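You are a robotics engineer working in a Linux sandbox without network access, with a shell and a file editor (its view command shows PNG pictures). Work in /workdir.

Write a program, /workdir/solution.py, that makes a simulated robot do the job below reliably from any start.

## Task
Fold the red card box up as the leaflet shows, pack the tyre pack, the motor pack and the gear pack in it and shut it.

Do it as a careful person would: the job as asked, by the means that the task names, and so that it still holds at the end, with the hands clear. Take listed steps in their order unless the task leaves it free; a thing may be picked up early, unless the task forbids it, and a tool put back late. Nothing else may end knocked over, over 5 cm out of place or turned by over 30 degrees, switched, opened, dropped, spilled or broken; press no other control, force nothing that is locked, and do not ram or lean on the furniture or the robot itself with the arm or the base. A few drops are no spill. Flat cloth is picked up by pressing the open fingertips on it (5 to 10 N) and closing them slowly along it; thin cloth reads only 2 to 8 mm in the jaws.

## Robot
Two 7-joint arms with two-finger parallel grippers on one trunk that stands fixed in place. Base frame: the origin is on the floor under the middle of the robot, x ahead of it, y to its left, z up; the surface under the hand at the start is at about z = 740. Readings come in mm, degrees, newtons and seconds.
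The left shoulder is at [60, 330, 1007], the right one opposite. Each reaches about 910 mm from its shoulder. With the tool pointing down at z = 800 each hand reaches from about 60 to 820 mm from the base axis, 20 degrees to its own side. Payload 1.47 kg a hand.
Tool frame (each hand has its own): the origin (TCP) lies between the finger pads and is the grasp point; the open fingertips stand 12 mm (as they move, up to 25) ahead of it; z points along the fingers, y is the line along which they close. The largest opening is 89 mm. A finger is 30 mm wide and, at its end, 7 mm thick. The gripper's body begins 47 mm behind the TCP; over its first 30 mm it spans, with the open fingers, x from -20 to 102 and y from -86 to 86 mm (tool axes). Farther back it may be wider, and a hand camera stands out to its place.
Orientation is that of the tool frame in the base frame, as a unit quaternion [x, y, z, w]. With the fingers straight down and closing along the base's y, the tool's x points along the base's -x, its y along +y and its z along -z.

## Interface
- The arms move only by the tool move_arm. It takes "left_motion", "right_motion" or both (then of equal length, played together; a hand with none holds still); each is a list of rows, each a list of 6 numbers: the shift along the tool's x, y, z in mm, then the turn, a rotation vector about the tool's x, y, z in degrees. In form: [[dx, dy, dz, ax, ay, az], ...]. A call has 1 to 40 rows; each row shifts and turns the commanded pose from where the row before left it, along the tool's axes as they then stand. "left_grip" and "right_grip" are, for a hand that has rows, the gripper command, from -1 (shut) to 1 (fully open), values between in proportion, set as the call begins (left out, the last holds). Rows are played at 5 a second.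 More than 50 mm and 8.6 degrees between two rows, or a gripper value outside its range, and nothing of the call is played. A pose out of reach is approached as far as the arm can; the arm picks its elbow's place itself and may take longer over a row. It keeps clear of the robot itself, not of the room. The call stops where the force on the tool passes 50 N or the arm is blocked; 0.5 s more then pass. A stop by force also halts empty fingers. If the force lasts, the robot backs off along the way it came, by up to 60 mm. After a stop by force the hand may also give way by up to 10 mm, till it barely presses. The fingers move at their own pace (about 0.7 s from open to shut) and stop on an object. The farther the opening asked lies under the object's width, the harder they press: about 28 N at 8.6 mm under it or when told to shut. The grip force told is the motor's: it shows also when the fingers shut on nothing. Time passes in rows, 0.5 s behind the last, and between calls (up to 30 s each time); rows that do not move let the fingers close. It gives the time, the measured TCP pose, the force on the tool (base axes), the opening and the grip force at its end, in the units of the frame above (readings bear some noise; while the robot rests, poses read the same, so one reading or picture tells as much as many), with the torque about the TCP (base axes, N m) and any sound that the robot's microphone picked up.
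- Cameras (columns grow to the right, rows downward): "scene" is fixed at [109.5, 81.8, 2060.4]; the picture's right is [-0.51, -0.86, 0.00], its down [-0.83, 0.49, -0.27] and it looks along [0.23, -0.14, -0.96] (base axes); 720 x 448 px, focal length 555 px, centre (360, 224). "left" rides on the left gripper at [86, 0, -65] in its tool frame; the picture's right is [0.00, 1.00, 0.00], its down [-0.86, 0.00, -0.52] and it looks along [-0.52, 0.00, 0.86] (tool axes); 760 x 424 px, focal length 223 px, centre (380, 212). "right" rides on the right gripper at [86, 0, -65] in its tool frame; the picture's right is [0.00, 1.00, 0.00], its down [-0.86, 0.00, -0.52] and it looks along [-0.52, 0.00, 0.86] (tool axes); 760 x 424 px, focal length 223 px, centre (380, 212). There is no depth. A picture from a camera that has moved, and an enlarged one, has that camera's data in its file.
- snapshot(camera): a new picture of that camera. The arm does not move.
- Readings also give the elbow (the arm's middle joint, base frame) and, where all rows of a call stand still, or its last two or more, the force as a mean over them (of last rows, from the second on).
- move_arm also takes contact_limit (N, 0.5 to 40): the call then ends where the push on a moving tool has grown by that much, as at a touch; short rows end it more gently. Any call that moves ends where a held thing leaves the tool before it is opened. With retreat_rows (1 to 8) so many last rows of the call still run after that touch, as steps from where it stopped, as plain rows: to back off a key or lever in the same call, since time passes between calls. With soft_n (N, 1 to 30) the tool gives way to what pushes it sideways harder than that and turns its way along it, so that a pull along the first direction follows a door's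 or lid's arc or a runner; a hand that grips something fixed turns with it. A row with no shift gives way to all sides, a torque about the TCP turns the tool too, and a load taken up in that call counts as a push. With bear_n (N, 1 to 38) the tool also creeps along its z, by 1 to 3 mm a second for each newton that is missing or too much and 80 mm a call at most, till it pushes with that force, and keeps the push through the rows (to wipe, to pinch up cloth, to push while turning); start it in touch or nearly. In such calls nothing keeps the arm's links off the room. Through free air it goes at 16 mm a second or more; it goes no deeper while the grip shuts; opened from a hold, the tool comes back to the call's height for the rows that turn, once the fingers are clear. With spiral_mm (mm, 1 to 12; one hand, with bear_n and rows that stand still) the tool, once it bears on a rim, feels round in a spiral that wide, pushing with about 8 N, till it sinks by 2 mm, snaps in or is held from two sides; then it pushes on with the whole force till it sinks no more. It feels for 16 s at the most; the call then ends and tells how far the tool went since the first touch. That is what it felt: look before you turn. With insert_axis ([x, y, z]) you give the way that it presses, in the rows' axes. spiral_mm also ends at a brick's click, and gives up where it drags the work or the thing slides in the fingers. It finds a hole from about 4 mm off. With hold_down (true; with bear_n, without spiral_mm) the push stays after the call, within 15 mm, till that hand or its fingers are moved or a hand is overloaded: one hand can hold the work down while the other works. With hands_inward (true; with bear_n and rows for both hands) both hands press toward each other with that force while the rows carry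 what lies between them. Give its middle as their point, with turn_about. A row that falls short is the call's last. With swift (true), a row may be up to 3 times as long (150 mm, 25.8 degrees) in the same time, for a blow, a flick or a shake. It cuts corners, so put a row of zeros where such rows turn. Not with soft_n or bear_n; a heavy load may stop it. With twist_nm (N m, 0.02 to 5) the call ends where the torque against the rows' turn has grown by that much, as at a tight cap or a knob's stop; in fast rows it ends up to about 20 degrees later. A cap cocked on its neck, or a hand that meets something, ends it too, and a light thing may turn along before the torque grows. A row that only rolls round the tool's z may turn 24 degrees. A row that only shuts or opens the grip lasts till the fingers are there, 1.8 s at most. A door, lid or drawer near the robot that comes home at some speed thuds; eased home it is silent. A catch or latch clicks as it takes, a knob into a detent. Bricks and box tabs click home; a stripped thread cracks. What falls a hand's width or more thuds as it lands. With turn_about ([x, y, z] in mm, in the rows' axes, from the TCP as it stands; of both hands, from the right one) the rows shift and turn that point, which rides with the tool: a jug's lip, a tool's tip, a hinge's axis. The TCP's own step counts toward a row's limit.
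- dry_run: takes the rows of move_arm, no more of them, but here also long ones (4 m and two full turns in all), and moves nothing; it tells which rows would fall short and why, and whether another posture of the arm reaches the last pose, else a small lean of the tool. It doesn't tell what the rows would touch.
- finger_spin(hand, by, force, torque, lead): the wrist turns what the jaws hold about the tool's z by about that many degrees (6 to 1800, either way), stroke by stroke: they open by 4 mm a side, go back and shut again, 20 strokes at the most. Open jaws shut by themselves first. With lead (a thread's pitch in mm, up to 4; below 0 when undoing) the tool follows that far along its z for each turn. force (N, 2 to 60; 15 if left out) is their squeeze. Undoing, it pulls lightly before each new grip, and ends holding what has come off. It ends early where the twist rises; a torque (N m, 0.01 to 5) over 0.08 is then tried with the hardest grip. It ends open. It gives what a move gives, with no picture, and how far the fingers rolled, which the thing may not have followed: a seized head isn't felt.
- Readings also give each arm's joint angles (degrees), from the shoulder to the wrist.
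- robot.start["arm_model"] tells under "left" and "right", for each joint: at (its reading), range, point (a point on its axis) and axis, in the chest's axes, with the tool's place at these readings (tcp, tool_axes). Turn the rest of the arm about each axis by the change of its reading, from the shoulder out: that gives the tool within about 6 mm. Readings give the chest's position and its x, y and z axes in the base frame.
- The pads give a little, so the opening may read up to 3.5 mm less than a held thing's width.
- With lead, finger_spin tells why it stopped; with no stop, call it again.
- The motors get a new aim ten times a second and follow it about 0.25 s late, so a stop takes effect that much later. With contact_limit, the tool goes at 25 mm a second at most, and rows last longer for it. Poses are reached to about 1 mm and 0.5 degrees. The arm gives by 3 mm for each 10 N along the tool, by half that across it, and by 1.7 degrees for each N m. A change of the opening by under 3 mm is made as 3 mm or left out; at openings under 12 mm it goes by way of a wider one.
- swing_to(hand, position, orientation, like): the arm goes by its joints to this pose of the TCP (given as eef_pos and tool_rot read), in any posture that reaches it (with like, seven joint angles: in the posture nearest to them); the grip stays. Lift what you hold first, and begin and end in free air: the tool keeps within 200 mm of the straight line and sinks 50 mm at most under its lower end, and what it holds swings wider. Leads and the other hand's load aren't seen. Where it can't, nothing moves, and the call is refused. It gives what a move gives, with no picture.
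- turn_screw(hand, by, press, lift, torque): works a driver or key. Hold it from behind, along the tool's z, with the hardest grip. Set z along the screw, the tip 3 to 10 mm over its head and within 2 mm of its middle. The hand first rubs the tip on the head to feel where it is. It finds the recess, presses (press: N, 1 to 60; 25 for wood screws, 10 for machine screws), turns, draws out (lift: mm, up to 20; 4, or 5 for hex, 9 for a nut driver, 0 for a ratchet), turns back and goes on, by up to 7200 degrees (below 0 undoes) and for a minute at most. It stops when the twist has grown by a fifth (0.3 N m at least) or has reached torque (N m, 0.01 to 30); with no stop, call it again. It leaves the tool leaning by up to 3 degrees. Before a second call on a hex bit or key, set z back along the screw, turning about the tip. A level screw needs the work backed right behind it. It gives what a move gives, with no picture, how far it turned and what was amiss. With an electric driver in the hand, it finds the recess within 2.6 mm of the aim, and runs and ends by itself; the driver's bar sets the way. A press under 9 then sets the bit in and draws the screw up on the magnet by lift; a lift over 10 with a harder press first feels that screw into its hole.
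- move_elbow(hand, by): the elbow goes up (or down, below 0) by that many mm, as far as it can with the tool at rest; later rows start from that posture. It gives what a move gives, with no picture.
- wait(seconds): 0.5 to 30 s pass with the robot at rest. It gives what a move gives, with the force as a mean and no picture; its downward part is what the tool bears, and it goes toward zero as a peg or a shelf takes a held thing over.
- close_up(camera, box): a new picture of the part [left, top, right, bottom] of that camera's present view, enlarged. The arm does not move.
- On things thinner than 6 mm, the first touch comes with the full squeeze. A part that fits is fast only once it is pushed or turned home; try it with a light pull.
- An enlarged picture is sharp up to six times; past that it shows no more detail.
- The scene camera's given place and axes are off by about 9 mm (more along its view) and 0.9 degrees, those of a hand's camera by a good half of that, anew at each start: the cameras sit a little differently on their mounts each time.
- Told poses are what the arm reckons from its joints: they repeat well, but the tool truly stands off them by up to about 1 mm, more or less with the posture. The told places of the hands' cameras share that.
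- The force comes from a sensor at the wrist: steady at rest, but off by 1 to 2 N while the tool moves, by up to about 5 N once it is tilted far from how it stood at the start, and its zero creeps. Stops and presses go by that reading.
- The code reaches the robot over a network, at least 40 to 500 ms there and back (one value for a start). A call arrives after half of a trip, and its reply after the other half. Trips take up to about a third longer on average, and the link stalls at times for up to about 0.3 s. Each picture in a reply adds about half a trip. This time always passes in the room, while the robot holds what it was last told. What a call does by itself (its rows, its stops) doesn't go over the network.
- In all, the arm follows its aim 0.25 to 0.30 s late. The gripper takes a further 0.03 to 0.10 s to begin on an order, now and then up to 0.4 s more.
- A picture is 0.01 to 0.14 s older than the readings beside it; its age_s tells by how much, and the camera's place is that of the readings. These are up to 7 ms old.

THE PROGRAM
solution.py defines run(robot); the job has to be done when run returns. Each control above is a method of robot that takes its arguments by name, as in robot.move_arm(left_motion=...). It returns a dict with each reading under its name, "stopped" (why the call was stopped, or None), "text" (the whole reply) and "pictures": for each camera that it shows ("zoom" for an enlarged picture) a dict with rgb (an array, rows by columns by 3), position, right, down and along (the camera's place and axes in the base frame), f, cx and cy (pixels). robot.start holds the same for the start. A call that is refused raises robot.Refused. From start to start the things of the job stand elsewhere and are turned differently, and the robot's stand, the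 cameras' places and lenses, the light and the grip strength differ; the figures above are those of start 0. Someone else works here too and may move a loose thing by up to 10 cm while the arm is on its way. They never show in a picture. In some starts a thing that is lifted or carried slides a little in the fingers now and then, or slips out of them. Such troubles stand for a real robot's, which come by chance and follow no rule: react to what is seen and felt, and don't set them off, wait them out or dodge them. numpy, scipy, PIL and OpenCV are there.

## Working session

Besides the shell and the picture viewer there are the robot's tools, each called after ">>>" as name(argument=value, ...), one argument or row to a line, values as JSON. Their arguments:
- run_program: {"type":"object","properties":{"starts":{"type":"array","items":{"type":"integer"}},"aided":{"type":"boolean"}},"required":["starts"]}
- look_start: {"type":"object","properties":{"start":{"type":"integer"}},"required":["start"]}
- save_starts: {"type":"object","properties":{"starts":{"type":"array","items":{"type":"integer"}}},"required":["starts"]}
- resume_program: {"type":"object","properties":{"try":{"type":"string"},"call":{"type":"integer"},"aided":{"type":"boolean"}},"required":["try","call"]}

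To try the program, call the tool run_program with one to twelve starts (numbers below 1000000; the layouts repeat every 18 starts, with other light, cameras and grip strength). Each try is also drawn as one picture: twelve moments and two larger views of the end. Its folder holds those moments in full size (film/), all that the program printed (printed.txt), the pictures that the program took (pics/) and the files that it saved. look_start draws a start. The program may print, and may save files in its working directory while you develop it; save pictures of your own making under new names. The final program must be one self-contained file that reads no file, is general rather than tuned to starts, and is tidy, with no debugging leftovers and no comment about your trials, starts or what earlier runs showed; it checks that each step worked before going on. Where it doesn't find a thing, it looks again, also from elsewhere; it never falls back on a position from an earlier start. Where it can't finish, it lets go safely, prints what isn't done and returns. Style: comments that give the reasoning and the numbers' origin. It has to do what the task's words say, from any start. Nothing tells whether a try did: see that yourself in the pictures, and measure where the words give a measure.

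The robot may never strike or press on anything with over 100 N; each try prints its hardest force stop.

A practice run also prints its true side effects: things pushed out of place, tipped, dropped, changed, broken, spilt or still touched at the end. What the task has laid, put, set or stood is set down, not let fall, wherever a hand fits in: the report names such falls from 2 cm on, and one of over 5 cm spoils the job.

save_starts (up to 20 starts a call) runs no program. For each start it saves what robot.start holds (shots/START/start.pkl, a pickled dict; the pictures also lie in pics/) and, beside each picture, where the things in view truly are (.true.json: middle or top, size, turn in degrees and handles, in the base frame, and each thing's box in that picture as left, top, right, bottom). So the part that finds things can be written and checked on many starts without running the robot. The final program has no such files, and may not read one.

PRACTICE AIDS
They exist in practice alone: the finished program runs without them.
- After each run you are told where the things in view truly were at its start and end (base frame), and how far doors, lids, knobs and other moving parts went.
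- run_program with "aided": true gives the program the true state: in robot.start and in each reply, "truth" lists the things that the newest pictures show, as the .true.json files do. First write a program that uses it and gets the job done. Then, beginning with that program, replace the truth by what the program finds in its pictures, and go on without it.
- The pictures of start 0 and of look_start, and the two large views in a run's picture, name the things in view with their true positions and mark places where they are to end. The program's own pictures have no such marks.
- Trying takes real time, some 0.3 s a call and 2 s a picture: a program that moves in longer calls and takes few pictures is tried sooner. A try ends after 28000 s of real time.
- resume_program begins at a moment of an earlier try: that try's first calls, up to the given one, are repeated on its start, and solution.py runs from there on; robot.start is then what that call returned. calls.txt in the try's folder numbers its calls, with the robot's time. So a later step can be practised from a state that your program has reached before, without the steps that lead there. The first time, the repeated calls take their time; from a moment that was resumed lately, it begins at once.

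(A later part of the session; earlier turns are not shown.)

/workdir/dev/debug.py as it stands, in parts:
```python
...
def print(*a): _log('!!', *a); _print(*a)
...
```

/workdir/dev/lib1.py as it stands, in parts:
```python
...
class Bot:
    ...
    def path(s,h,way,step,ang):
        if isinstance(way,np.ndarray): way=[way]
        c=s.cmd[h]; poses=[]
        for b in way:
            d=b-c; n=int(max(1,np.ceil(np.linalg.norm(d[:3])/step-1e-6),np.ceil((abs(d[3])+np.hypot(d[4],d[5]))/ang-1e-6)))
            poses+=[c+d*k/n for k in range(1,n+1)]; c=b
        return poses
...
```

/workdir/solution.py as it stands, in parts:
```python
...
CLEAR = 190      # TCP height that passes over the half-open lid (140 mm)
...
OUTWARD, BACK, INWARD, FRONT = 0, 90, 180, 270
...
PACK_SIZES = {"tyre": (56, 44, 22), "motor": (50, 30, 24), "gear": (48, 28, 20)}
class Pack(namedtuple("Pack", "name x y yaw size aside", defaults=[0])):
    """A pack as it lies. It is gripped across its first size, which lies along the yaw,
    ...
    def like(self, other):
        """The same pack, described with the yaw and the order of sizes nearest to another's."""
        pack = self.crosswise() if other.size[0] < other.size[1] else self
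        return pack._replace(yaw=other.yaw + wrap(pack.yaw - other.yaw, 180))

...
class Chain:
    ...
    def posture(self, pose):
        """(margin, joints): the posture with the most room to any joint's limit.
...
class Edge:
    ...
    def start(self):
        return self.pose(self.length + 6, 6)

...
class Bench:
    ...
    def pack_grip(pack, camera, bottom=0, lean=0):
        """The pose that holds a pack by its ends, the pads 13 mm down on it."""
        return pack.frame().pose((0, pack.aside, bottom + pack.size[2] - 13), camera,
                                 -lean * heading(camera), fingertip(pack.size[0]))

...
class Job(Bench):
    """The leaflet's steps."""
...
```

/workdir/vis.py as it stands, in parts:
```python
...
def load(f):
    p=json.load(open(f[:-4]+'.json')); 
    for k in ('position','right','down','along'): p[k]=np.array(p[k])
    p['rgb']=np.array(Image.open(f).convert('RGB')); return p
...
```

>>> run_program(
  starts=[1008,2021,3030,4057,5084,6111,7138,8165,9192,10219],
)

```text
start 1008: the program ran to its end; ended at 1084 s after 525 calls; force stops 0; side effects: none; picture: runs/056_start1008/film.png
truly, at the start (base frame, mm): red card box middle [496.0, -70.0, 741.0], turned -57.0 degrees; tyre pack middle [473.0, -309.0, 751.0], turned -81.0 degrees; red card box inside top [497.0, -69.0, 743.0], turned -57.0 degrees; motor pack middle [499.0, 174.0, 752.0], turned -132.0 degrees; gear pack middle [355.0, 156.0, 750.0], turned 137.0 degrees; red card box right front ear middle [484.0, -205.0, 741.0], turned to -0.0 degrees (shut 90.0, open 0.0); red card box right side middle [554.0, -160.0, 741.0], turned to 0.0 degrees (shut 90.0, open 0.0); scrap tray middle [520.0, 300.0, 751.0], turned -93.0 degrees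; red card box left back ear middle [506.0, 64.0, 741.0], turned to 0.0 degrees (shut 90.0, open 0.0); red card box left side middle [437.0, 20.0, 741.0], turned to 0.0 degrees (shut 90.0, open 0.0); red card box right back ear middle [622.0, -115.0, 741.0], turned to 0.0 degrees (shut 90.0, open 0.0); red card box left lid wing middle [579.0, 100.0, 741.0], turned to 0.0 degrees (shut 90.0, open 0.0); red card box front wall middle [427.0, -114.0, 741.0], turned to -0.0 degrees (shut 90.0, open 0.0); red card box wall top middle [407.0, -127.0, 741.0], turned to -0.0 degrees (shut 90.0, open 0.0); red card box inner wall middle [387.0, -140.0, 741.0], turned to 0.0 degrees (shut 90.0, open 0.0); red thumb nut middle [540.0, 437.0, 791.0], turned -90.0 degrees
truly, at the end (base frame, mm): red card box middle [386.0, 1.0, 741.0], turned -91.0 degrees; tyre pack middle [386.0, -41.0, 754.0], turned -1.0 degrees; red card box inside top [387.0, 1.0, 743.0], turned -91.0 degrees; motor pack middle [387.0, 5.0, 755.0], turned 180.0 degrees; gear pack middle [388.0, 50.0, 753.0], turned 179.0 degrees; red thumb nut middle [540.0, 437.0, 791.0], turned -90.0 degrees; scrap tray middle [520.0, 300.0, 751.0], turned -93.0 degrees; gearbox cover middle [540.0, 505.0, 767.0], turned -90.0 degrees; red card box left side middle [386.0, 88.0, 762.0], turned to 90.8 degrees (shut 90.0, open 0.0); red card box left lid wing middle [391.0, 82.0, 768.0], turned to 95.8 degrees (shut 90.0, open 0.0); red card box right side middle [385.0, -85.0, 762.0], turned to 90.0 degrees (shut 90.0, open 0.0); red card box right lid wing middle [390.0, -80.0, 768.0], turned to 94.4 degrees (shut 90.0, open 0.0); red card box left back ear middle [445.0, 64.0, 762.0], turned to 89.3 degrees (shut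 90.0, open 0.0); red card box right back ear middle [444.0, -62.0, 762.0], turned to 89.3 degrees (shut 90.0, open 0.0); red card box wall top middle [327.0, 2.0, 783.0], turned to 81.4 degrees (shut 90.0, open 0.0)
truly, parts that move: red card box right front ear turns from 90 (shut) to 0 (open) degrees: -0 at the start, -26.1 to 145.6 on the way, 89.5 at the end; red card box right side turns from 90 (shut) to 0 (open) degrees: 0 at the start, 0 to 145.3 on the way, 90 at the end; red card box left back ear turns from 90 (shut) to 0 (open) degrees: 0 at the start, -36.7 to 145.3 on the way, 89.3 at the end; red card box left side turns from 90 (shut) to 0 (open) degrees: 0 at the start, -0.1 to 148.4 on the way, 90.8 at the end; red card box right back ear turns from 90 (shut) to 0 (open) degrees: 0 at the start, -26.1 to 144.6 on the way, 89.3 at the end; red card box left lid wing turns from 90 (shut) to 0 (open) degrees: 0 at the start, 0 to 162 on the way, 95.8 at the end; red card box front wall turns from 90 (shut) to 0 (open) degrees: -0 at the start, -0 to 90.8 on the way, 89.3 at the end; red card box wall top turns from 90 (shut) to 0 (open) degrees: -0 at the start, -0 to 98.6 on the way, 81.4 at the end
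setting the motor pack aside: the fingers missed it
setting the motor pack aside: it is not where it was

start 2021: the program ran to its end; ended at 992 s after 497 calls; force stops 0; side effects: none; picture: runs/056_start2021/film.png
truly, at the start (base frame, mm): red card box middle [422.0, 102.0, 741.0], turned -90.0 degrees; tyre pack middle [435.0, -186.0, 751.0], turned -72.0 degrees; red card box inside top [424.0, 102.0, 743.0], turned -90.0 degrees; motor pack middle [506.0, 319.0, 752.0], turned 82.0 degrees; gear pack middle [587.0, 300.0, 750.0], turned -127.0 degrees; scrap tray middle [520.0, 450.0, 751.0], turned -93.0 degrees; red card box right lid wing middle [583.0, 4.0, 741.0], turned to 0.0 degrees (shut 90.0, open 0.0); red card box right back ear middle [503.0, -5.0, 741.0], turned to 0.0 degrees (shut 90.0, open 0.0); red thumb nut middle [540.0, 587.0, 791.0], turned -90.0 degrees; red card box right side middle [421.0, -5.0, 741.0], turned to 0.0 degrees (shut 90.0, open 0.0); red card box lid middle [581.0, 101.0, 741.0], turned to -0.0 degrees (shut 90.0, open 0.0); red card box back wall middle [504.0, 102.0, 741.0], turned to -0.0 degrees (shut 90.0, open 0.0); red card box lid flap middle [654.0, 101.0, 741.0], turned to 0.0 degrees (shut 90.0, open 0.0); drive gear middle [540.0, 628.0, 764.0], turned -84.0 degrees; gearbox cover middle [540.0, 655.0, 767.0], turned -90.0 degrees; red card box left back ear middle [504.0, 209.0, 741.0], turned to 0.0 degrees (shut 90.0, open 0.0)
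truly, at the end (base frame, mm): red card box middle [385.0, 3.0, 741.0], turned -91.0 degrees; tyre pack middle [386.0, -41.0, 754.0], turned 0.0 degrees; red card box inside top [387.0, 3.0, 743.0], turned -91.0 degrees; motor pack middle [386.0, 4.0, 755.0], turned -1.0 degrees; gear pack middle [387.0, 50.0, 753.0], turned 179.0 degrees; scrap tray middle [520.0, 450.0, 751.0], turned -93.0 degrees; red thumb nut middle [540.0, 587.0, 791.0], turned -90.0 degrees; red card box left side middle [386.0, 90.0, 762.0], turned to 89.0 degrees (shut 90.0, open 0.0); red card box left lid wing middle [391.0, 83.0, 768.0], turned to 96.1 degrees (shut 90.0, open 0.0); red card box right side middle [384.0, -83.0, 762.0], turned to 90.3 degrees (shut 90.0, open 0.0); red card box right lid wing middle [389.0, -78.0, 768.0], turned to 94.9 degrees (shut 90.0, open 0.0); drive gear middle [540.0, 628.0, 764.0], turned -84.0 degrees; red card box left back ear middle [444.0, 66.0, 762.0], turned to 89.2 degrees (shut 90.0, open 0.0); gearbox cover middle [540.0, 655.0, 767.0], turned -90.0 degrees; red card box right back ear middle [443.0, -61.0, 762.0], turned to 89.3 degrees (shut 90.0, open 0.0); red card box wall top middle [326.0, 4.0, 783.0], turned to 81.3 degrees (shut 90.0, open 0.0)
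truly, parts that move: red card box right lid wing turns from 90 (shut) to 0 (open) degrees: 0 at the start, 0 to 160.2 on the way, 94.9 at the end; red card box right back ear turns from 90 (shut) to 0 (open) degrees: 0 at the start, -34.7 to 144.7 on the way, 89.3 at the end; red card box right side turns from 90 (shut) to 0 (open) degrees: 0 at the start, 0 to 148 on the way, 90.3 at the end; red card box lid turns from 90 (shut) to 0 (open) degrees: -0 at the start, -0.2 to 92.8 on the way, 92.8 at the end; red card box back wall turns from 90 (shut) to 0 (open) degrees: -0 at the start, -0.5 to 90.6 on the way, 86.9 at the end; red card box lid flap turns from 90 (shut) to 0 (open) degrees: 0 at the start, 0 to 101.7 on the way, 86.3 at the end; red card box left back ear turns from 90 (shut) to 0 (open) degrees: 0 at the start, -38 to 144.9 on the way, 89.2 at the end; red card box left front ear turns from 90 (shut) to 0 (open) degrees: -0 at the start, -38 to 144.4 on the way, 89.5 at the end

start 3030: the program ran to its end; ended at 1028 s after 505 calls; force stops 0; side effects: none; picture: runs/056_start3030/film.png
truly, at the start (base frame, mm): red card box middle [503.0, 40.0, 741.0], turned -88.0 degrees; tyre pack middle [568.0, -179.0, 751.0], turned -24.0 degrees; red card box inside top [504.0, 40.0, 743.0], turned -88.0 degrees; motor pack middle [513.0, 220.0, 752.0], turned 177.0 degrees; gear pack middle [343.0, 244.0, 750.0], turned 146.0 degrees; red card box right front ear middle [423.0, -69.0, 741.0], turned to -0.0 degrees (shut 90.0, open 0.0); red card box right side middle [506.0, -67.0, 741.0], turned to 0.0 degrees (shut 90.0, open 0.0); red card box right back ear middle [588.0, -64.0, 741.0], turned to 0.0 degrees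 (shut 90.0, open 0.0); red card box front wall middle [421.0, 38.0, 741.0], turned to -0.0 degrees (shut 90.0, open 0.0); red card box wall top middle [397.0, 37.0, 741.0], turned to -0.0 degrees (shut 90.0, open 0.0); red card box inner wall middle [373.0, 36.0, 741.0], turned to 0.0 degrees (shut 90.0, open 0.0); red card box left front ear middle [415.0, 144.0, 741.0], turned to -0.0 degrees (shut 90.0, open 0.0); red card box left side middle [499.0, 147.0, 741.0], turned to 0.0 degrees (shut 90.0, open 0.0); red card box back wall middle [585.0, 43.0, 741.0], turned to -0.0 degrees (shut 90.0, open 0.0); red card box right lid wing middle [668.0, -51.0, 741.0], turned to 0.0 degrees (shut 90.0, open 0.0); red card box left back ear middle [581.0, 150.0, 741.0], turned to 0.0 degrees (shut 90.0, open 0.0)
truly, at the end (base frame, mm): red card box middle [383.0, 5.0, 741.0], turned -93.0 degrees; tyre pack middle [390.0, -38.0, 754.0], turned 1.0 degrees; red card box inside top [384.0, 5.0, 743.0], turned -93.0 degrees; motor pack middle [386.0, 12.0, 755.0], turned 177.0 degrees; gear pack middle [385.0, 53.0, 753.0], turned 178.0 degrees; scrap tray middle [520.0, 450.0, 751.0], turned -93.0 degrees; red thumb nut middle [540.0, 587.0, 791.0], turned -90.0 degrees; red card box left side middle [388.0, 92.0, 762.0], turned to 89.0 degrees (shut 90.0, open 0.0); red card box left lid wing middle [392.0, 85.0, 768.0], turned to 94.7 degrees (shut 90.0, open 0.0); red card box right side middle [377.0, -81.0, 762.0], turned to 90.2 degrees (shut 90.0, open 0.0); red card box right lid wing middle [382.0, -76.0, 768.0], turned to 93.4 degrees (shut 90.0, open 0.0); red card box left back ear middle [445.0, 65.0, 762.0], turned to 89.2 degrees (shut 90.0, open 0.0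); red card box right back ear middle [437.0, -62.0, 762.0], turned to 89.3 degrees (shut 90.0, open 0.0); red card box wall top middle [324.0, 8.0, 783.0], turned to 81.7 degrees (shut 90.0, open 0.0); red card box lid middle [390.0, 4.0, 783.0], turned to 92.9 degrees (shut 90.0, open 0.0)
truly, parts that move: red card box right front ear turns from 90 (shut) to 0 (open) degrees: -0 at the start, -28 to 144.2 on the way, 89.5 at the end; red card box right side turns from 90 (shut) to 0 (open) degrees: 0 at the start, 0 to 146.5 on the way, 90.2 at the end; red card box right back ear turns from 90 (shut) to 0 (open) degrees: 0 at the start, -28 to 145.6 on the way, 89.3 at the end; red card box front wall turns from 90 (shut) to 0 (open) degrees: -0 at the start, -0 to 90.8 on the way, 89.4 at the end; red card box wall top turns from 90 (shut) to 0 (open) degrees: -0 at the start, -0 to 98 on the way, 81.7 at the end; red card box inner wall turns from 90 (shut) to 0 (open) degrees: 0 at the start, 0 to 109 on the way, 97.6 at the end; red card box left front ear turns from 90 (shut) to 0 (open) degrees: -0 at the start, -34.8 to 145.7 on the way, 89.5 at the end; red card box left side turns from 90 (shut) to 0 (open) degrees: 0 at the start, 0 to 148 on the way, 89 at the end
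packing the tyre pack: the fingers missed it

start 4057: the program ran to its end; ended at 1035 s after 492 calls; force stops 0; side effects: none; picture: runs/056_start4057/film.png
truly, at the start (base frame, mm): red card box middle [462.0, 71.0, 741.0], turned -124.0 degrees; tyre pack middle [357.0, -141.0, 751.0], turned -137.0 degrees; red card box inside top [463.0, 70.0, 743.0], turned -124.0 degrees; motor pack middle [537.0, 322.0, 752.0], turned -60.0 degrees; gear pack middle [504.0, 233.0, 750.0], turned -33.0 degrees; red card box right back ear middle [470.0, -63.0, 741.0], turned to 0.0 degrees (shut 90.0, open 0.0); red card box right lid wing middle [543.0, -99.0, 741.0], turned to 0.0 degrees (shut 90.0, open 0.0); red card box right side middle [402.0, -18.0, 741.0], turned to 0.0 degrees (shut 90.0, open 0.0); red card box back wall middle [530.0, 26.0, 741.0], turned to -0.0 degrees (shut 90.0, open 0.0); red card box lid middle [594.0, -17.0, 741.0], turned to -0.0 degrees (shut 90.0, open 0.0); red card box right front ear middle [333.0, 28.0, 741.0], turned to -0.0 degrees (shut 90.0, open 0.0); red card box left front ear middle [451.0, 207.0, 741.0], turned to -0.0 degrees (shut 90.0, open 0.0); red card box inner wall middle [354.0, 143.0, 741.0], turned to 0.0 degrees (shut 90.0, open 0.0); red card box lid flap middle [655.0, -57.0, 741.0], turned to 0.0 degrees (shut 90.0, open 0.0); red card box wall top middle [373.0, 130.0, 741.0], turned to -0.0 degrees (shut 90.0, open 0.0); red card box front wall middle [393.0, 117.0, 741.0], turned to -0.0 degrees (shut 90.0, open 0.0)
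truly, at the end (base frame, mm): red card box middle [386.0, 2.0, 741.0], turned -90.0 degrees; tyre pack middle [388.0, -41.0, 754.0], turned -180.0 degrees; red card box inside top [388.0, 2.0, 743.0], turned -90.0 degrees; motor pack middle [388.0, 7.0, 755.0], turned 0.0 degrees; gear pack middle [388.0, 51.0, 753.0], turned 0.0 degrees; scrap tray middle [520.0, 450.0, 751.0], turned -93.0 degrees; red thumb nut middle [540.0, 587.0, 791.0], turned -90.0 degrees; red card box left side middle [386.0, 89.0, 762.0], turned to 89.3 degrees (shut 90.0, open 0.0); red card box left lid wing middle [391.0, 82.0, 768.0], turned to 96.2 degrees (shut 90.0, open 0.0); red card box right side middle [386.0, -84.0, 762.0], turned to 90.1 degrees (shut 90.0, open 0.0); red card box right lid wing middle [391.0, -79.0, 768.0], turned to 94.9 degrees (shut 90.0, open 0.0); drive gear middle [540.0, 628.0, 764.0], turned -84.0 degrees; red card box left back ear middle [444.0, 65.0, 762.0], turned to 89.3 degrees (shut 90.0, open 0.0); gearbox cover middle [540.0, 655.0, 767.0], turned -90.0 degrees; red card box right back ear middle [445.0, -61.0, 762.0], turned to 89.3 degrees (shut 90.0, open 0.0); red card box wall top middle [328.0, 2.0, 783.0], turned to 81.9 degrees (shut 90.0, open 0.0)
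truly, parts that move: red card box right back ear turns from 90 (shut) to 0 (open) degrees: 0 at the start, -30.8 to 145 on the way, 89.3 at the end; red card box right lid wing turns from 90 (shut) to 0 (open) degrees: 0 at the start, 0 to 160.1 on the way, 94.9 at the end; red card box right side turns from 90 (shut) to 0 (open) degrees: 0 at the start, 0 to 147.1 on the way, 90.1 at the end; red card box back wall turns from 90 (shut) to 0 (open) degrees: -0 at the start, -0.5 to 90.6 on the way, 86.9 at the end; red card box lid turns from 90 (shut) to 0 (open) degrees: -0 at the start, -0.2 to 92.8 on the way, 92.8 at the end; red card box right front ear turns from 90 (shut) to 0 (open) degrees: -0 at the start, -30.9 to 145.5 on the way, 89.5 at the end; red card box left front ear turns from 90 (shut) to 0 (open) degrees: -0 at the start, -37.3 to 144.6 on the way, 89.5 at the end; red card box inner wall turns from 90 (shut) to 0 (open) degrees: 0 at the start, 0 to 109 on the way, 97.8 at the end

start 5084: the program ran to its end; ended at 1010 s after 510 calls; force stops 0; side effects: none; picture: runs/056_start5084/film.png
truly, at the start (base frame, mm): red card box middle [546.0, -6.0, 741.0], turned -85.0 degrees; tyre pack middle [505.0, -242.0, 751.0], turned -58.0 degrees; red card box inside top [547.0, -6.0, 743.0], turned -85.0 degrees; motor pack middle [643.0, 191.0, 752.0], turned 15.0 degrees; gear pack middle [459.0, 254.0, 750.0], turned -8.0 degrees; red card box right front ear middle [472.0, -120.0, 741.0], turned to -0.0 degrees (shut 90.0, open 0.0); red card box right side middle [555.0, -113.0, 741.0], turned to 0.0 degrees (shut 90.0, open 0.0); red card box inner wall middle [417.0, -17.0, 741.0], turned to 0.0 degrees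 (shut 90.0, open 0.0); red card box wall top middle [440.0, -15.0, 741.0], turned to -0.0 degrees (shut 90.0, open 0.0); red card box front wall middle [464.0, -13.0, 741.0], turned to -0.0 degrees (shut 90.0, open 0.0); scrap tray middle [570.0, 400.0, 751.0], turned -93.0 degrees; red card box left front ear middle [452.0, 93.0, 741.0], turned to -0.0 degrees (shut 90.0, open 0.0); red card box left side middle [536.0, 101.0, 741.0], turned to 0.0 degrees (shut 90.0, open 0.0); red card box right back ear middle [636.0, -105.0, 741.0], turned to 0.0 degrees (shut 90.0, open 0.0); red card box left back ear middle [617.0, 108.0, 741.0], turned to 0.0 degrees (shut 90.0, open 0.0); red card box back wall middle [628.0, 2.0, 741.0], turned to -0.0 degrees (shut 90.0, open 0.0)
truly, at the end (base frame, mm): red card box middle [435.0, 2.0, 741.0], turned -90.0 degrees; tyre pack middle [436.0, -41.0, 754.0], turned 1.0 degrees; red card box inside top [436.0, 2.0, 743.0], turned -90.0 degrees; motor pack middle [436.0, 5.0, 755.0], turned 1.0 degrees; gear pack middle [435.0, 50.0, 753.0], turned 1.0 degrees; scrap tray middle [570.0, 400.0, 751.0], turned -93.0 degrees; red thumb nut middle [590.0, 537.0, 791.0], turned -90.0 degrees; red card box left side middle [434.0, 89.0, 762.0], turned to 89.3 degrees (shut 90.0, open 0.0); red card box left lid wing middle [439.0, 81.0, 768.0], turned to 98.8 degrees (shut 90.0, open 0.0); red card box right side middle [435.0, -85.0, 762.0], turned to 90.1 degrees (shut 90.0, open 0.0); red card box right lid wing middle [440.0, -79.0, 768.0], turned to 96.1 degrees (shut 90.0, open 0.0); drive gear middle [590.0, 578.0, 764.0], turned -84.0 degrees; gearbox cover middle [590.0, 605.0, 767.0], turned -90.0 degrees; red card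 box left back ear middle [493.0, 66.0, 762.0], turned to 89.3 degrees (shut 90.0, open 0.0); red card box right back ear middle [493.0, -61.0, 762.0], turned to 89.3 degrees (shut 90.0, open 0.0)
truly, parts that move: red card box right front ear turns from 90 (shut) to 0 (open) degrees: -0 at the start, -28.3 to 144.6 on the way, 89.5 at the end; red card box right side turns from 90 (shut) to 0 (open) degrees: 0 at the start, 0 to 146.6 on the way, 90.1 at the end; red card box inner wall turns from 90 (shut) to 0 (open) degrees: 0 at the start, 0 to 108.9 on the way, 97.2 at the end; red card box wall top turns from 90 (shut) to 0 (open) degrees: -0 at the start, -0 to 98.6 on the way, 81.7 at the end; red card box front wall turns from 90 (shut) to 0 (open) degrees: -0 at the start, -0 to 90.7 on the way, 89.3 at the end; red card box left front ear turns from 90 (shut) to 0 (open) degrees: -0 at the start, -52.7 to 145 on the way, 89.5 at the end; red card box left side turns from 90 (shut) to 0 (open) degrees: 0 at the start, -0.1 to 152.6 on the way, 89.3 at the end; red card box right back ear turns from 90 (shut) to 0 (open) degrees: 0 at the start, -28.2 to 145.6 on the way, 89.3 at the end
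packing the motor pack: the fingers missed it

start 6111: the program ran to its end; ended at 1027 s after 465 calls; force stops 0; side effects: none; picture: runs/056_start6111/film.png
truly, at the start (base frame, mm): red card box middle [398.0, -93.0, 741.0], turned -64.0 degrees; tyre pack middle [282.0, -302.0, 751.0], turned -93.0 degrees; red card box inside top [399.0, -92.0, 743.0], turned -64.0 degrees; motor pack middle [270.0, 148.0, 752.0], turned 17.0 degrees; gear pack middle [612.0, 160.0, 750.0], turned 124.0 degrees; red card box left lid wing middle [499.0, 66.0, 741.0], turned to 0.0 degrees (shut 90.0, open 0.0); red card box left back ear middle [423.0, 39.0, 741.0], turned to 0.0 degrees (shut 90.0, open 0.0); red card box left side middle [350.0, 3.0, 741.0], turned to 0.0 degrees (shut 90.0, open 0.0); red card box right front ear middle [370.0, -226.0, 741.0], turned to -0.0 degrees (shut 90.0, open 0.0); red card box right side middle [446.0, -189.0, 741.0], turned to 0.0 degrees (shut 90.0, open 0.0); red card box lid middle [540.0, -22.0, 741.0], turned to -0.0 degrees (shut 90.0, open 0.0); red card box back wall middle [472.0, -56.0, 741.0], turned to -0.0 degrees (shut 90.0, open 0.0); red card box front wall middle [324.0, -129.0, 741.0], turned to -0.0 degrees (shut 90.0, open 0.0); red card box lid flap middle [605.0, 11.0, 741.0], turned to 0.0 degrees (shut 90.0, open 0.0); red card box wall top middle [303.0, -140.0, 741.0], turned to -0.0 degrees (shut 90.0, open 0.0); red card box right back ear middle [519.0, -152.0, 741.0], turned to 0.0 degrees (shut 90.0, open 0.0)
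truly, at the end (base frame, mm): red card box middle [378.0, 0.0, 741.0], turned -90.0 degrees; tyre pack middle [282.0, -302.0, 751.0], turned -93.0 degrees; red card box inside top [380.0, 0.0, 743.0], turned -90.0 degrees; motor pack middle [268.0, 209.0, 752.0], turned 0.0 degrees; gear pack middle [613.0, 200.0, 750.0], turned 180.0 degrees; red thumb nut middle [440.0, 487.0, 791.0], turned -90.0 degrees; scrap tray middle [420.0, 350.0, 751.0], turned -93.0 degrees; drive gear middle [440.0, 528.0, 764.0], turned -84.0 degrees; gearbox cover middle [440.0, 555.0, 767.0], turned -90.0 degrees; red card box right side middle [378.0, -87.0, 762.0], turned to 90.1 degrees (shut 90.0, open 0.0); red card box left side middle [378.0, 86.0, 762.0], turned to 89.9 degrees (shut 90.0, open 0.0); red card box right lid wing middle [507.0, -81.0, 818.0], turned to 95.7 degrees (shut 90.0, open 0.0); red card box left lid wing middle [507.0, 80.0, 818.0], turned to 96.6 degrees (shut 90.0, open 0.0); leaflet middle [648.0, 555.0, 873.0], turned -90.0 degrees; red card box right back ear middle [438.0, -63.0, 762.0], turned to 85.8 degrees (shut 90.0, open 0.0); red card box left back ear middle [438.0, 63.0, 762.0], turned to 85.6 degrees (shut 90.0, open 0.0)
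truly, parts that move: red card box left lid wing turns from 90 (shut) to 0 (open) degrees: 0 at the start, 0 to 161.6 on the way, 96.6 at the end; red card box left back ear turns from 90 (shut) to 0 (open) degrees: 0 at the start, -37.9 to 145 on the way, 85.6 at the end; red card box left side turns from 90 (shut) to 0 (open) degrees: 0 at the start, 0 to 148.7 on the way, 89.9 at the end; red card box right front ear turns from 90 (shut) to 0 (open) degrees: -0 at the start, -27.9 to 145.2 on the way, 89.5 at the end; red card box right side turns from 90 (shut) to 0 (open) degrees: 0 at the start, 0 to 146.3 on the way, 90.1 at the end; red card box lid turns from 90 (shut) to 0 (open) degrees: -0 at the start, -0.2 to 2.5 on the way, -0 at the end; red card box back wall turns from 90 (shut) to 0 (open) degrees: -0 at the start, -0.4 to 85.7 on the way, 40.3 at the end; red card box front wall turns from 90 (shut) to 0 (open) degrees: -0 at the start, -0 to 90.7 on the way, 89.3 at the end
packing the tyre pack: the left arm cannot swing there: it found no way there; nothing moved
packing the tyre pack: the left arm cannot swing there: it found no way there; nothing moved
packing the tyre pack: the left arm cannot swing there: it found no way there; nothing moved
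packing the tyre pack: the left arm cannot swing there: it found no way there; nothing moved
packing the tyre pack: the left arm cannot swing there: it found no way there; nothing moved
packing the tyre pack: the left arm cannot swing there: it found no way there; nothing moved
packing the tyre pack: the left arm cannot swing there: it found no way there; nothing moved
packing the tyre pack: the left arm cannot swing there: it found no way there; nothing moved
Stopped: the tyre pack could not be put in. Not done: put the tyre pack in, put the motor pack in, put the gear pack in, shut the lid.

start 7138: the program ran to its end; ended at 1048 s after 491 calls; force stops 0; side effects: none; picture: runs/056_start7138/film.png
truly, at the start (base frame, mm): red card box middle [389.0, 39.0, 741.0], turned -103.0 degrees; tyre pack middle [330.0, -156.0, 751.0], turned 8.0 degrees; red card box inside top [391.0, 39.0, 743.0], turned -103.0 degrees; motor pack middle [408.0, 244.0, 752.0], turned 59.0 degrees; gear pack middle [531.0, 231.0, 750.0], turned 157.0 degrees; scrap tray middle [420.0, 400.0, 751.0], turned -93.0 degrees; red thumb nut middle [440.0, 537.0, 791.0], turned -90.0 degrees; red card box right back ear middle [444.0, -83.0, 741.0], turned to 0.0 degrees (shut 90.0, open 0.0); red card box right lid wing middle [524.0, -92.0, 741.0], turned to 0.0 degrees (shut 90.0, open 0.0); red card box back wall middle [469.0, 21.0, 741.0], turned to -0.0 degrees (shut 90.0, open 0.0); red card box right side middle [365.0, -65.0, 741.0], turned to 0.0 degrees (shut 90.0, open 0.0); red card box lid middle [544.0, 3.0, 741.0], turned to -0.0 degrees (shut 90.0, open 0.0); drive gear middle [440.0, 578.0, 764.0], turned -84.0 degrees; leaflet middle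 [648.0, 605.0, 873.0], turned -90.0 degrees; red card box lid flap middle [615.0, -13.0, 741.0], turned to 0.0 degrees (shut 90.0, open 0.0); gearbox cover middle [440.0, 605.0, 767.0], turned -90.0 degrees
truly, at the end (base frame, mm): red card box middle [372.0, 0.0, 741.0], turned -90.0 degrees; tyre pack middle [375.0, -42.0, 754.0], turned -2.0 degrees; red card box inside top [374.0, 0.0, 743.0], turned -90.0 degrees; motor pack middle [375.0, 6.0, 755.0], turned -1.0 degrees; gear pack middle [375.0, 51.0, 753.0], turned 180.0 degrees; red thumb nut middle [440.0, 537.0, 791.0], turned -90.0 degrees; drive gear middle [440.0, 578.0, 764.0], turned -84.0 degrees; gearbox cover middle [440.0, 605.0, 767.0], turned -90.0 degrees; red card box left side middle [373.0, 86.0, 762.0], turned to 90.5 degrees (shut 90.0, open 0.0); red card box right side middle [372.0, -86.0, 762.0], turned to 90.0 degrees (shut 90.0, open 0.0); red card box left lid wing middle [377.0, 81.0, 768.0], turned to 93.1 degrees (shut 90.0, open 0.0); red card box right lid wing middle [376.0, -81.0, 768.0], turned to 94.9 degrees (shut 90.0, open 0.0); red card box right back ear middle [430.0, -63.0, 762.0], turned to 89.3 degrees (shut 90.0, open 0.0); red card box left back ear middle [431.0, 63.0, 762.0], turned to 89.3 degrees (shut 90.0, open 0.0); leaflet middle [648.0, 605.0, 873.0], turned -90.0 degrees
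truly, parts that move: red card box right back ear turns from 90 (shut) to 0 (open) degrees: 0 at the start, -45.3 to 145.3 on the way, 89.3 at the end; red card box right lid wing turns from 90 (shut) to 0 (open) degrees: 0 at the start, 0 to 160.6 on the way, 94.9 at the end; red card box back wall turns from 90 (shut) to 0 (open) degrees: -0 at the start, -0.4 to 90.6 on the way, 86.9 at the end; red card box right side turns from 90 (shut) to 0 (open) degrees: 0 at the start, 0 to 150.6 on the way, 90 at the end; red card box lid turns from 90 (shut) to 0 (open) degrees: -0 at the start, -0.1 to 92.8 on the way, 92.8 at the end; red card box lid flap turns from 90 (shut) to 0 (open) degrees: 0 at the start, 0 to 98.1 on the way, 86.4 at the end; red card box right front ear turns from 90 (shut) to 0 (open) degrees: -0 at the start, -45.4 to 144.6 on the way, 89.5 at the end; red card box left back ear turns from 90 (shut) to 0 (open) degrees: 0 at the start, -39.5 to 145.7 on the way, 89.3 at the end

start 8165: the program ran to its end; ended at 993 s after 495 calls; force stops 0; side effects: none; picture: runs/056_start8165/film.png
truly, at the start (base frame, mm): red card box middle [460.0, 82.0, 741.0], turned -90.0 degrees; tyre pack middle [387.0, -100.0, 751.0], turned 141.0 degrees; red card box inside top [462.0, 82.0, 743.0], turned -90.0 degrees; motor pack middle [476.0, 269.0, 752.0], turned -117.0 degrees; gear pack middle [412.0, 324.0, 750.0], turned 105.0 degrees; red card box right side middle [460.0, -25.0, 741.0], turned to 0.0 degrees (shut 90.0, open 0.0); red card box right back ear middle [541.0, -25.0, 741.0], turned to 0.0 degrees (shut 90.0, open 0.0); red card box right front ear middle [376.0, -24.0, 741.0], turned to -0.0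 degrees (shut 90.0, open 0.0); red card box left front ear middle [377.0, 189.0, 741.0], turned to -0.0 degrees (shut 90.0, open 0.0); red card box back wall middle [543.0, 82.0, 741.0], turned to -0.0 degrees (shut 90.0, open 0.0); red card box left side middle [461.0, 189.0, 741.0], turned to 0.0 degrees (shut 90.0, open 0.0); red card box front wall middle [378.0, 82.0, 741.0], turned to -0.0 degrees (shut 90.0, open 0.0); red card box wall top middle [354.0, 83.0, 741.0], turned to -0.0 degrees (shut 90.0, open 0.0); red card box right lid wing middle [622.0, -16.0, 741.0], turned to 0.0 degrees (shut 90.0, open 0.0); red card box inner wall middle [331.0, 83.0, 741.0], turned to 0.0 degrees (shut 90.0, open 0.0); red card box lid middle [620.0, 81.0, 741.0], turned to -0.0 degrees (shut 90.0, open 0.0)
truly, at the end (base frame, mm): red card box middle [387.0, 2.0, 741.0], turned -90.0 degrees; tyre pack middle [389.0, -38.0, 754.0], turned -179.0 degrees; red card box inside top [389.0, 2.0, 743.0], turned -90.0 degrees; motor pack middle [390.0, 7.0, 755.0], turned -179.0 degrees; gear pack middle [389.0, 52.0, 753.0], turned -180.0 degrees; scrap tray middle [520.0, 450.0, 751.0], turned -93.0 degrees; red card box left side middle [387.0, 88.0, 762.0], turned to 89.8 degrees (shut 90.0, open 0.0); red card box left lid wing middle [392.0, 82.0, 768.0], turned to 95.5 degrees (shut 90.0, open 0.0); red card box right side middle [388.0, -85.0, 762.0], turned to 90.0 degrees (shut 90.0, open 0.0); red card box right lid wing middle [392.0, -79.0, 768.0], turned to 93.5 degrees (shut 90.0, open 0.0); red card box left back ear middle [446.0, 65.0, 762.0], turned to 89.3 degrees (shut 90.0, open 0.0); red card box right back ear middle [446.0, -61.0, 762.0], turned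 to 89.3 degrees (shut 90.0, open 0.0); red card box wall top middle [329.0, 2.0, 783.0], turned to 81.6 degrees (shut 90.0, open 0.0)
truly, parts that move: red card box right side turns from 90 (shut) to 0 (open) degrees: 0 at the start, 0 to 146.4 on the way, 90 at the end; red card box right back ear turns from 90 (shut) to 0 (open) degrees: 0 at the start, -27.9 to 145.1 on the way, 89.3 at the end; red card box right front ear turns from 90 (shut) to 0 (open) degrees: -0 at the start, -27.9 to 145.1 on the way, 89.5 at the end; red card box left front ear turns from 90 (shut) to 0 (open) degrees: -0 at the start, -39.7 to 145.2 on the way, 89.5 at the end; red card box back wall turns from 90 (shut) to 0 (open) degrees: -0 at the start, -0.5 to 90.6 on the way, 86.9 at the end; red card box left side turns from 90 (shut) to 0 (open) degrees: 0 at the start, 0 to 149.1 on the way, 89.8 at the end; red card box front wall turns from 90 (shut) to 0 (open) degrees: -0 at the start, -0 to 90.7 on the way, 89.3 at the end; red card box wall top turns from 90 (shut) to 0 (open) degrees: -0 at the start, -0 to 98.6 on the way, 81.6 at the end

start 9192: the program ran to its end; ended at 1061 s after 525 calls; force stops 0; side effects: none; picture: runs/056_start9192/film.png
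truly, at the start (base frame, mm): red card box middle [455.0, 74.0, 741.0], turned 133.0 degrees; tyre pack middle [393.0, -196.0, 751.0], turned -173.0 degrees; red card box inside top [453.0, 72.0, 743.0], turned 133.0 degrees; motor pack middle [335.0, 266.0, 752.0], turned 13.0 degrees; gear pack middle [371.0, 335.0, 750.0], turned -58.0 degrees; scrap tray middle [420.0, 450.0, 751.0], turned -93.0 degrees; red thumb nut middle [440.0, 587.0, 791.0], turned -90.0 degrees; drive gear middle [440.0, 628.0, 764.0], turned -84.0 degrees; gearbox cover middle [440.0, 655.0, 767.0], turned -90.0 degrees; red card box lid middle [338.0, -35.0, 741.0], turned to -0.0 degrees (shut 90.0, open 0.0); leaflet middle [649.0, 655.0, 873.0], turned -90.0 degrees; red card box back wall middle [395.0, 17.0, 741.0], turned to -0.0 degrees (shut 90.0, open 0.0); red card box left lid wing middle [403.0, -108.0, 741.0], turned to 0.0 degrees (shut 90.0, open 0.0); red card box left back ear middle [468.0, -60.0, 741.0], turned to 0.0 degrees (shut 90.0, open 0.0); red card box right front ear middle [443.0, 209.0, 741.0], turned to -0.0 degrees (shut 90.0, open 0.0); red card box lid flap middle [285.0, -85.0, 741.0], turned to 0.0 degrees (shut 90.0, open 0.0)
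truly, at the end (base frame, mm): red card box middle [373.0, 1.0, 741.0], turned -90.0 degrees; tyre pack middle [376.0, -42.0, 754.0], turned -180.0 degrees; red card box inside top [375.0, 1.0, 743.0], turned -90.0 degrees; motor pack middle [375.0, 6.0, 755.0], turned -1.0 degrees; gear pack middle [376.0, 48.0, 753.0], turned 0.0 degrees; scrap tray middle [420.0, 450.0, 751.0], turned -93.0 degrees; red thumb nut middle [440.0, 587.0, 791.0], turned -90.0 degrees; drive gear middle [440.0, 628.0, 764.0], turned -84.0 degrees; gearbox cover middle [440.0, 655.0, 767.0], turned -90.0 degrees; red card box left side middle [374.0, 88.0, 762.0], turned to 89.0 degrees (shut 90.0, open 0.0); red card box left lid wing middle [378.0, 81.0, 768.0], turned to 97.0 degrees (shut 90.0, open 0.0); red card box right side middle [373.0, -85.0, 762.0], turned to 90.4 degrees (shut 90.0, open 0.0); red card box right lid wing middle [377.0, -79.0, 768.0], turned to 95.6 degrees (shut 90.0, open 0.0); red card box left back ear middle [432.0, 64.0, 762.0], turned to 89.2 degrees (shut 90.0, open 0.0); red card box right back ear middle [432.0, -62.0, 762.0], turned to 89.3 degrees (shut 90.0, open 0.0); red card box wall top middle [315.0, 1.0, 783.0], turned to 81.4 degrees (shut 90.0, open 0.0)
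truly, parts that move: red card box lid turns from 90 (shut) to 0 (open) degrees: -0 at the start, -0.1 to 92.8 on the way, 92.7 at the end; red card box back wall turns from 90 (shut) to 0 (open) degrees: -0 at the start, -0.5 to 90.6 on the way, 86.9 at the end; red card box left lid wing turns from 90 (shut) to 0 (open) degrees: 0 at the start, 0 to 164.2 on the way, 97 at the end; red card box left back ear turns from 90 (shut) to 0 (open) degrees: 0 at the start, -27.1 to 145.1 on the way, 89.2 at the end; red card box right front ear turns from 90 (shut) to 0 (open) degrees: -0 at the start, -51.5 to 144.2 on the way, 89.5 at the end; red card box lid flap turns from 90 (shut) to 0 (open) degrees: 0 at the start, 0 to 101.4 on the way, 86.4 at the end; red card box right lid wing turns from 90 (shut) to 0 (open) degrees: 0 at the start, 0 to 161.2 on the way, 95.6 at the end; red card box left side turns from 90 (shut) to 0 (open) degrees: 0 at the start, 0 to 145.7 on the way, 89 at the end
packing the tyre pack: the fingers missed it
packing the motor pack: it is not where it was

start 10219: the program ran to its end; ended at 973 s after 490 calls; force stops 0; side effects: none; picture: runs/056_start10219/film.png
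truly, at the start (base frame, mm): red card box middle [382.0, 39.0, 741.0], turned -109.0 degrees; tyre pack middle [414.0, -233.0, 751.0], turned 48.0 degrees; red card box inside top [384.0, 39.0, 743.0], turned -109.0 degrees; motor pack middle [486.0, 281.0, 752.0], turned -145.0 degrees; gear pack middle [557.0, 237.0, 750.0], turned 17.0 degrees; red card box right back ear middle [426.0, -88.0, 741.0], turned to 0.0 degrees (shut 90.0, open 0.0); red card box right lid wing middle [505.0, -104.0, 741.0], turned to 0.0 degrees (shut 90.0, open 0.0); red card box right side middle [348.0, -62.0, 741.0], turned to 0.0 degrees (shut 90.0, open 0.0); red card box left front ear middle [337.0, 168.0, 741.0], turned to -0.0 degrees (shut 90.0, open 0.0); red card box left side middle [416.0, 141.0, 741.0], turned to 0.0 degrees (shut 90.0, open 0.0); red card box back wall middle [460.0, 13.0, 741.0], turned to -0.0 degrees (shut 90.0, open 0.0); red card box lid middle [533.0, -11.0, 741.0], turned to -0.0 degrees (shut 90.0, open 0.0); red card box left back ear middle [494.0, 115.0, 741.0], turned to 0.0 degrees (shut 90.0, open 0.0); red card box lid flap middle [602.0, -34.0, 741.0], turned to 0.0 degrees (shut 90.0, open 0.0); scrap tray middle [470.0, 400.0, 751.0], turned -93.0 degrees; red card box right front ear middle [269.0, -35.0, 741.0], turned to -0.0 degrees (shut 90.0, open 0.0)
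truly, at the end (base frame, mm): red card box middle [375.0, 1.0, 741.0], turned -90.0 degrees; tyre pack middle [378.0, -42.0, 754.0], turned 1.0 degrees; red card box inside top [376.0, 1.0, 743.0], turned -90.0 degrees; motor pack middle [377.0, 5.0, 755.0], turned -180.0 degrees; gear pack middle [376.0, 47.0, 753.0], turned 0.0 degrees; scrap tray middle [470.0, 400.0, 751.0], turned -93.0 degrees; red thumb nut middle [490.0, 537.0, 791.0], turned -90.0 degrees; drive gear middle [490.0, 578.0, 764.0], turned -84.0 degrees; gearbox cover middle [490.0, 605.0, 767.0], turned -90.0 degrees; red card box left side middle [375.0, 88.0, 762.0], turned to 89.0 degrees (shut 90.0, open 0.0); red card box left lid wing middle [379.0, 82.0, 768.0], turned to 95.4 degrees (shut 90.0, open 0.0); red card box right side middle [375.0, -85.0, 762.0], turned to 90.2 degrees (shut 90.0, open 0.0); red card box right lid wing middle [379.0, -79.0, 768.0], turned to 96.4 degrees (shut 90.0, open 0.0); red card box left back ear middle [433.0, 65.0, 762.0], turned to 89.2 degrees (shut 90.0, open 0.0); red card box right back ear middle [433.0, -62.0, 762.0], turned to 89.3 degrees (shut 90.0, open 0.0); red card box wall top middle [316.0, 1.0, 783.0], turned to 81.1 degrees (shut 90.0, open 0.0)
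truly, parts that move: red card box right back ear turns from 90 (shut) to 0 (open) degrees: 0 at the start, -44.6 to 145 on the way, 89.3 at the end; red card box right lid wing turns from 90 (shut) to 0 (open) degrees: 0 at the start, 0 to 162.8 on the way, 96.4 at the end; red card box right side turns from 90 (shut) to 0 (open) degrees: 0 at the start, 0 to 150.4 on the way, 90.2 at the end; red card box left front ear turns from 90 (shut) to 0 (open) degrees: -0 at the start, -42.3 to 145.1 on the way, 89.5 at the end; red card box left side turns from 90 (shut) to 0 (open) degrees: 0 at the start, -0.1 to 149.8 on the way, 89 at the end; red card box back wall turns from 90 (shut) to 0 (open) degrees: -0 at the start, -0.5 to 90.6 on the way, 86.9 at the end; red card box lid turns from 90 (shut) to 0 (open) degrees: -0 at the start, -0.1 to 92.8 on the way, 92.8 at the end; red card box left back ear turns from 90 (shut) to 0 (open) degrees: 0 at the start, -42.3 to 145 on the way, 89.2 at the end
folding the right side: the right arm cannot swing there: it found no way there; nothing moved
```

```bash
cd /workdir; ls shots | tr '\n' ' '; cat > dev/t16.py <<'E'
import sys, pickle; sys.path.insert(0,'.')
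from solution import *
np.set_printoptions(precision=0, suppress=True, linewidth=200)
st=pickle.load(open('shots/9/start.pkl','rb'))
class R: start=st
b=Job(R)
print(b.right.chain.limits.T)
pack=Pack('tyre',282,-302,-93,PACK_SIZES['tyre']); goal=Pack('tyre',380,-42,0,PACK_SIZES['tyre']).like(pack)
for arm in b.arms.values():
  for cam in (BACK,FRONT):
    for g in (goal, goal._replace(yaw=goal.yaw+180)):
      print(arm.hand,cam,g.yaw)
      for p in (pack,g):
        for h in (0,100,CLEAR):
          m,j=arm.chain.posture(b.pack_grip(p,cam,h)); print('   ',h,round(m,1),j)
E
python3 dev/t16.py
```

```text
0 1 10 11 12 13 14 15 16 17 2 3 4 5 6 7 8 9 [[-175. -116. -175.   -3. -175.  -95. -175.]
 [ 175.  118.  175.  181.  175.  178.  175.]]
right 90 -180.0
    0 2.7 [  7. -23.   0. 178.  -0.  24.  10.]
    100 10.0 [ 44. -58. -40. 169. -36.  66.  40.]
    190 23.0 [-52. -74.  40. 155.  38.  94. -33.]
    0 25.0 [ 42.  14.   0. 137.   0.  29. 132.]
    100 25.0 [ 42.   0.   0. 134.  -0.  46. 132.]
    190 25.0 [ 42.  -7.   0. 126.  -0.  61. 132.]
right 90 0.0
    0 2.7 [  7. -23.   0. 178.  -0.  24.  10.]
    100 10.0 [ 44. -58. -40. 169. -36.  66.  40.]
    190 23.0 [-52. -74.  40. 155.  38.  94. -33.]
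    0 25.0 [ 42.  14.   0. 137.  -0.  29. -48.]
    100 25.0 [ 42.   0.   0. 134.   0.  46. -48.]
    190 25.0 [ 42.  -7.   0. 126.  -0.  61. -48.]
right 270 -180.0
    0 2.7 [   7.  -23.    0.  178.   -0.   24. -170.]
    100 10.0 [  44.  -58.  -40.  169.  -36.   67. -140.]
    190 23.0 [-52. -74.  40. 155.  38.  94. 147.]
    0 25.0 [ 42.  14.   0. 137.  -0.  29. -48.]
    100 25.0 [ 42.   0.   0. 134.   0.  46. -48.]
    190 25.0 [ 42.  -7.   0. 126.  -0.  61. -48.]
right 270 0.0
    0 2.7 [   7.  -23.    0.  178.   -0.   24. -170.]
    100 10.0 [  44.  -58.  -40.  169.  -36.   67. -140.]
    190 23.0 [-52. -74.  40. 155.  38.  94. 147.]
    0 25.0 [ 42.  14.   0. 137.   0.  29. 132.]
    100 25.0 [ 42.   0.   0. 134.  -0.  46. 132.]
    190 25.0 [ 42.  -7.   0. 126.  -0.  61. 132.]
left 90 -180.0
    0 25.0 [71. 53.  0. 71.  0. 57. 68.]
    100 25.0 [71. 46.  0. 66. -0. 68. 68.]
    190 25.0 [71. 45.  0. 53. -0. 82. 68.]
    0 25.0 [ 49.  22.   0. 124.   0.  34. -41.]
    100 25.0 [ 49.  11.   0. 121.   0.  49. -41.]
    190 25.0 [ 49.   4.   0. 113.   0.  63. -41.]
left 90 0.0
    0 25.0 [71. 53.  0. 71.  0. 57. 68.]
    100 25.0 [71. 46.  0. 66. -0. 68. 68.]
    190 25.0 [71. 45.  0. 53. -0. 82. 68.]
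    0 25.0 [ 49.  22.   0. 124.   0.  34. 139.]
    100 25.0 [ 49.  11.   0. 120.  -0.  49. 139.]
    190 25.0 [ 49.   4.   0. 113.   0.  63. 139.]
left 270 -180.0
    0 25.0 [  71.   53.    0.   71.    0.   57. -112.]
    100 25.0 [  71.   46.    0.   66.   -0.   68. -112.]
    190 25.0 [  71.   45.    0.   53.   -0.   82. -112.]
    0 25.0 [ 49.  22.   0. 124.   0.  34. 139.]
    100 25.0 [ 49.  11.   0. 120.  -0.  49. 139.]
    190 25.0 [ 49.   4.   0. 113.   0.  63. 139.]
left 270 0.0
    0 25.0 [  71.   53.    0.   71.    0.   57. -112.]
    100 25.0 [  71.   46.    0.   66.   -0.   68. -112.]
    190 25.0 [  71.   45.    0.   53.   -0.   82. -112.]
    0 25.0 [ 49.  22.   0. 124.   0.  34. -41.]
    100 25.0 [ 49.  11.   0. 121.   0.  49. -41.]
    190 25.0 [ 49.   4.   0. 113.   0.  63. -41.]
```

View /workdir/runs/056_start6111/film.png

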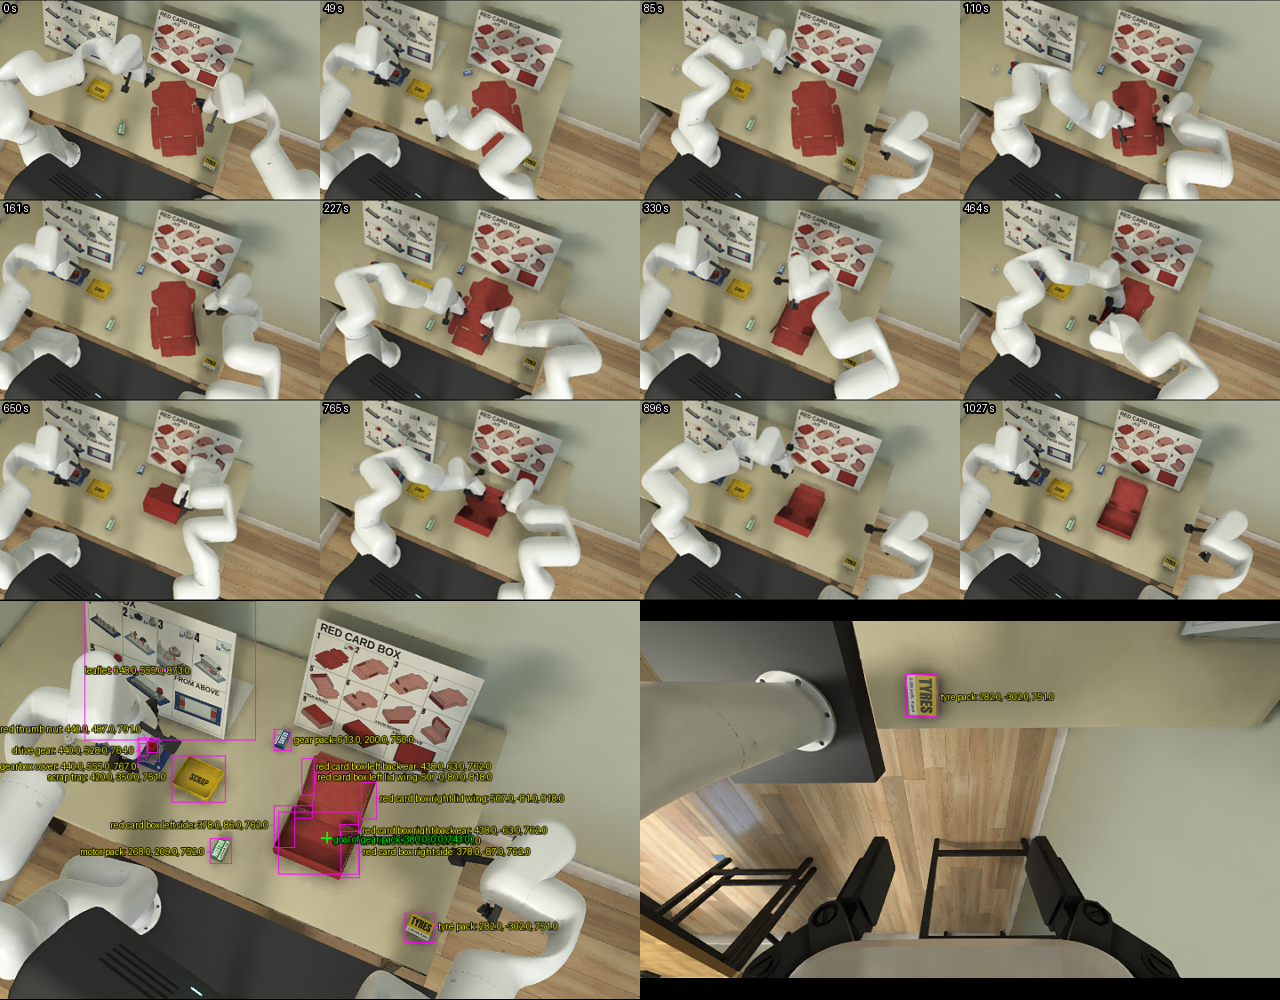

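```bash
cd /workdir; cat > dev/t16.py <<'E'
import sys, pickle; sys.path.insert(0,'.')
from solution import *
from multiprocessing import Pool
st=pickle.load(open('shots/9/start.pkl','rb'))
class R: start=st
b=Job(R)
def f(a):
    x,y,lean=a
    return min(max(min(b.right.chain.posture(b.pack_grip(Pack('tyre',x,y,yaw,PACK_SIZES['tyre']),cam,h,lean))[0] for h in (0,50,CLEAR)) for cam in (BACK,FRONT)) for yaw in (0,45,90,135))
xs=(230,255,280,310,340,700,760); ys=(-450,-400,-350,-300,-250,-200,-150)
with Pool(8) as p:
  for lean in (0,15,25):
    print('lean',lean,ys)
    for x in xs: print(x,[int(max(v,-99)) for v in p.map(f,[(x,y,lean) for y in ys])])
E
nproc; time python3 dev/t16.py
```

```text
2
lean 0 (-450, -400, -350, -300, -250, -200, -150)
230 [0, -99, -99, -99, -99, 0, 7]
255 [3, 0, -99, -99, 0, 4, 10]
280 [7, 4, 2, 2, 4, 8, 14]
310 [13, 9, 7, 8, 10, 13, 18]
340 [18, 15, 13, 13, 15, 19, 23]
700 [25, 25, 25, 25, 25, 25, 25]
760 [-99, -99, -99, -99, -99, -99, -99]
lean 15 (-450, -400, -350, -300, -250, -200, -150)
230 [5, 3, -99, -99, 3, 5, 0]
255 [8, 6, 2, 3, 7, 6, 0]
280 [7, 10, 5, 6, 11, 5, 3]
310 [6, 5, 0, 1, 6, 5, 8]
340 [9, 5, 2, 3, 5, 9, 12]
700 [25, 25, 25, 25, 25, 25, 25]
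760 [-99, -99, -99, -99, -99, -99, -99]
lean 25 (-450, -400, -350, -300, -250, -200, -150)
230 [0, 8, 3, 4, 6, -2, -3]
255 [0, 3, 0, 0, 4, 0, -3]
280 [2, 2, -2, -1, 3, 2, -2]
310 [4, 3, -1, 0, 4, 3, 4]
340 [7, 2, -2, -1, 3, 6, 10]
700 [25, 25, 25, 25, 25, 25, 25]
760 [25, -99, -99, -99, 24, 25, -99]
real	0m19.462s
user	0m37.388s
sys	0m0.114s
```

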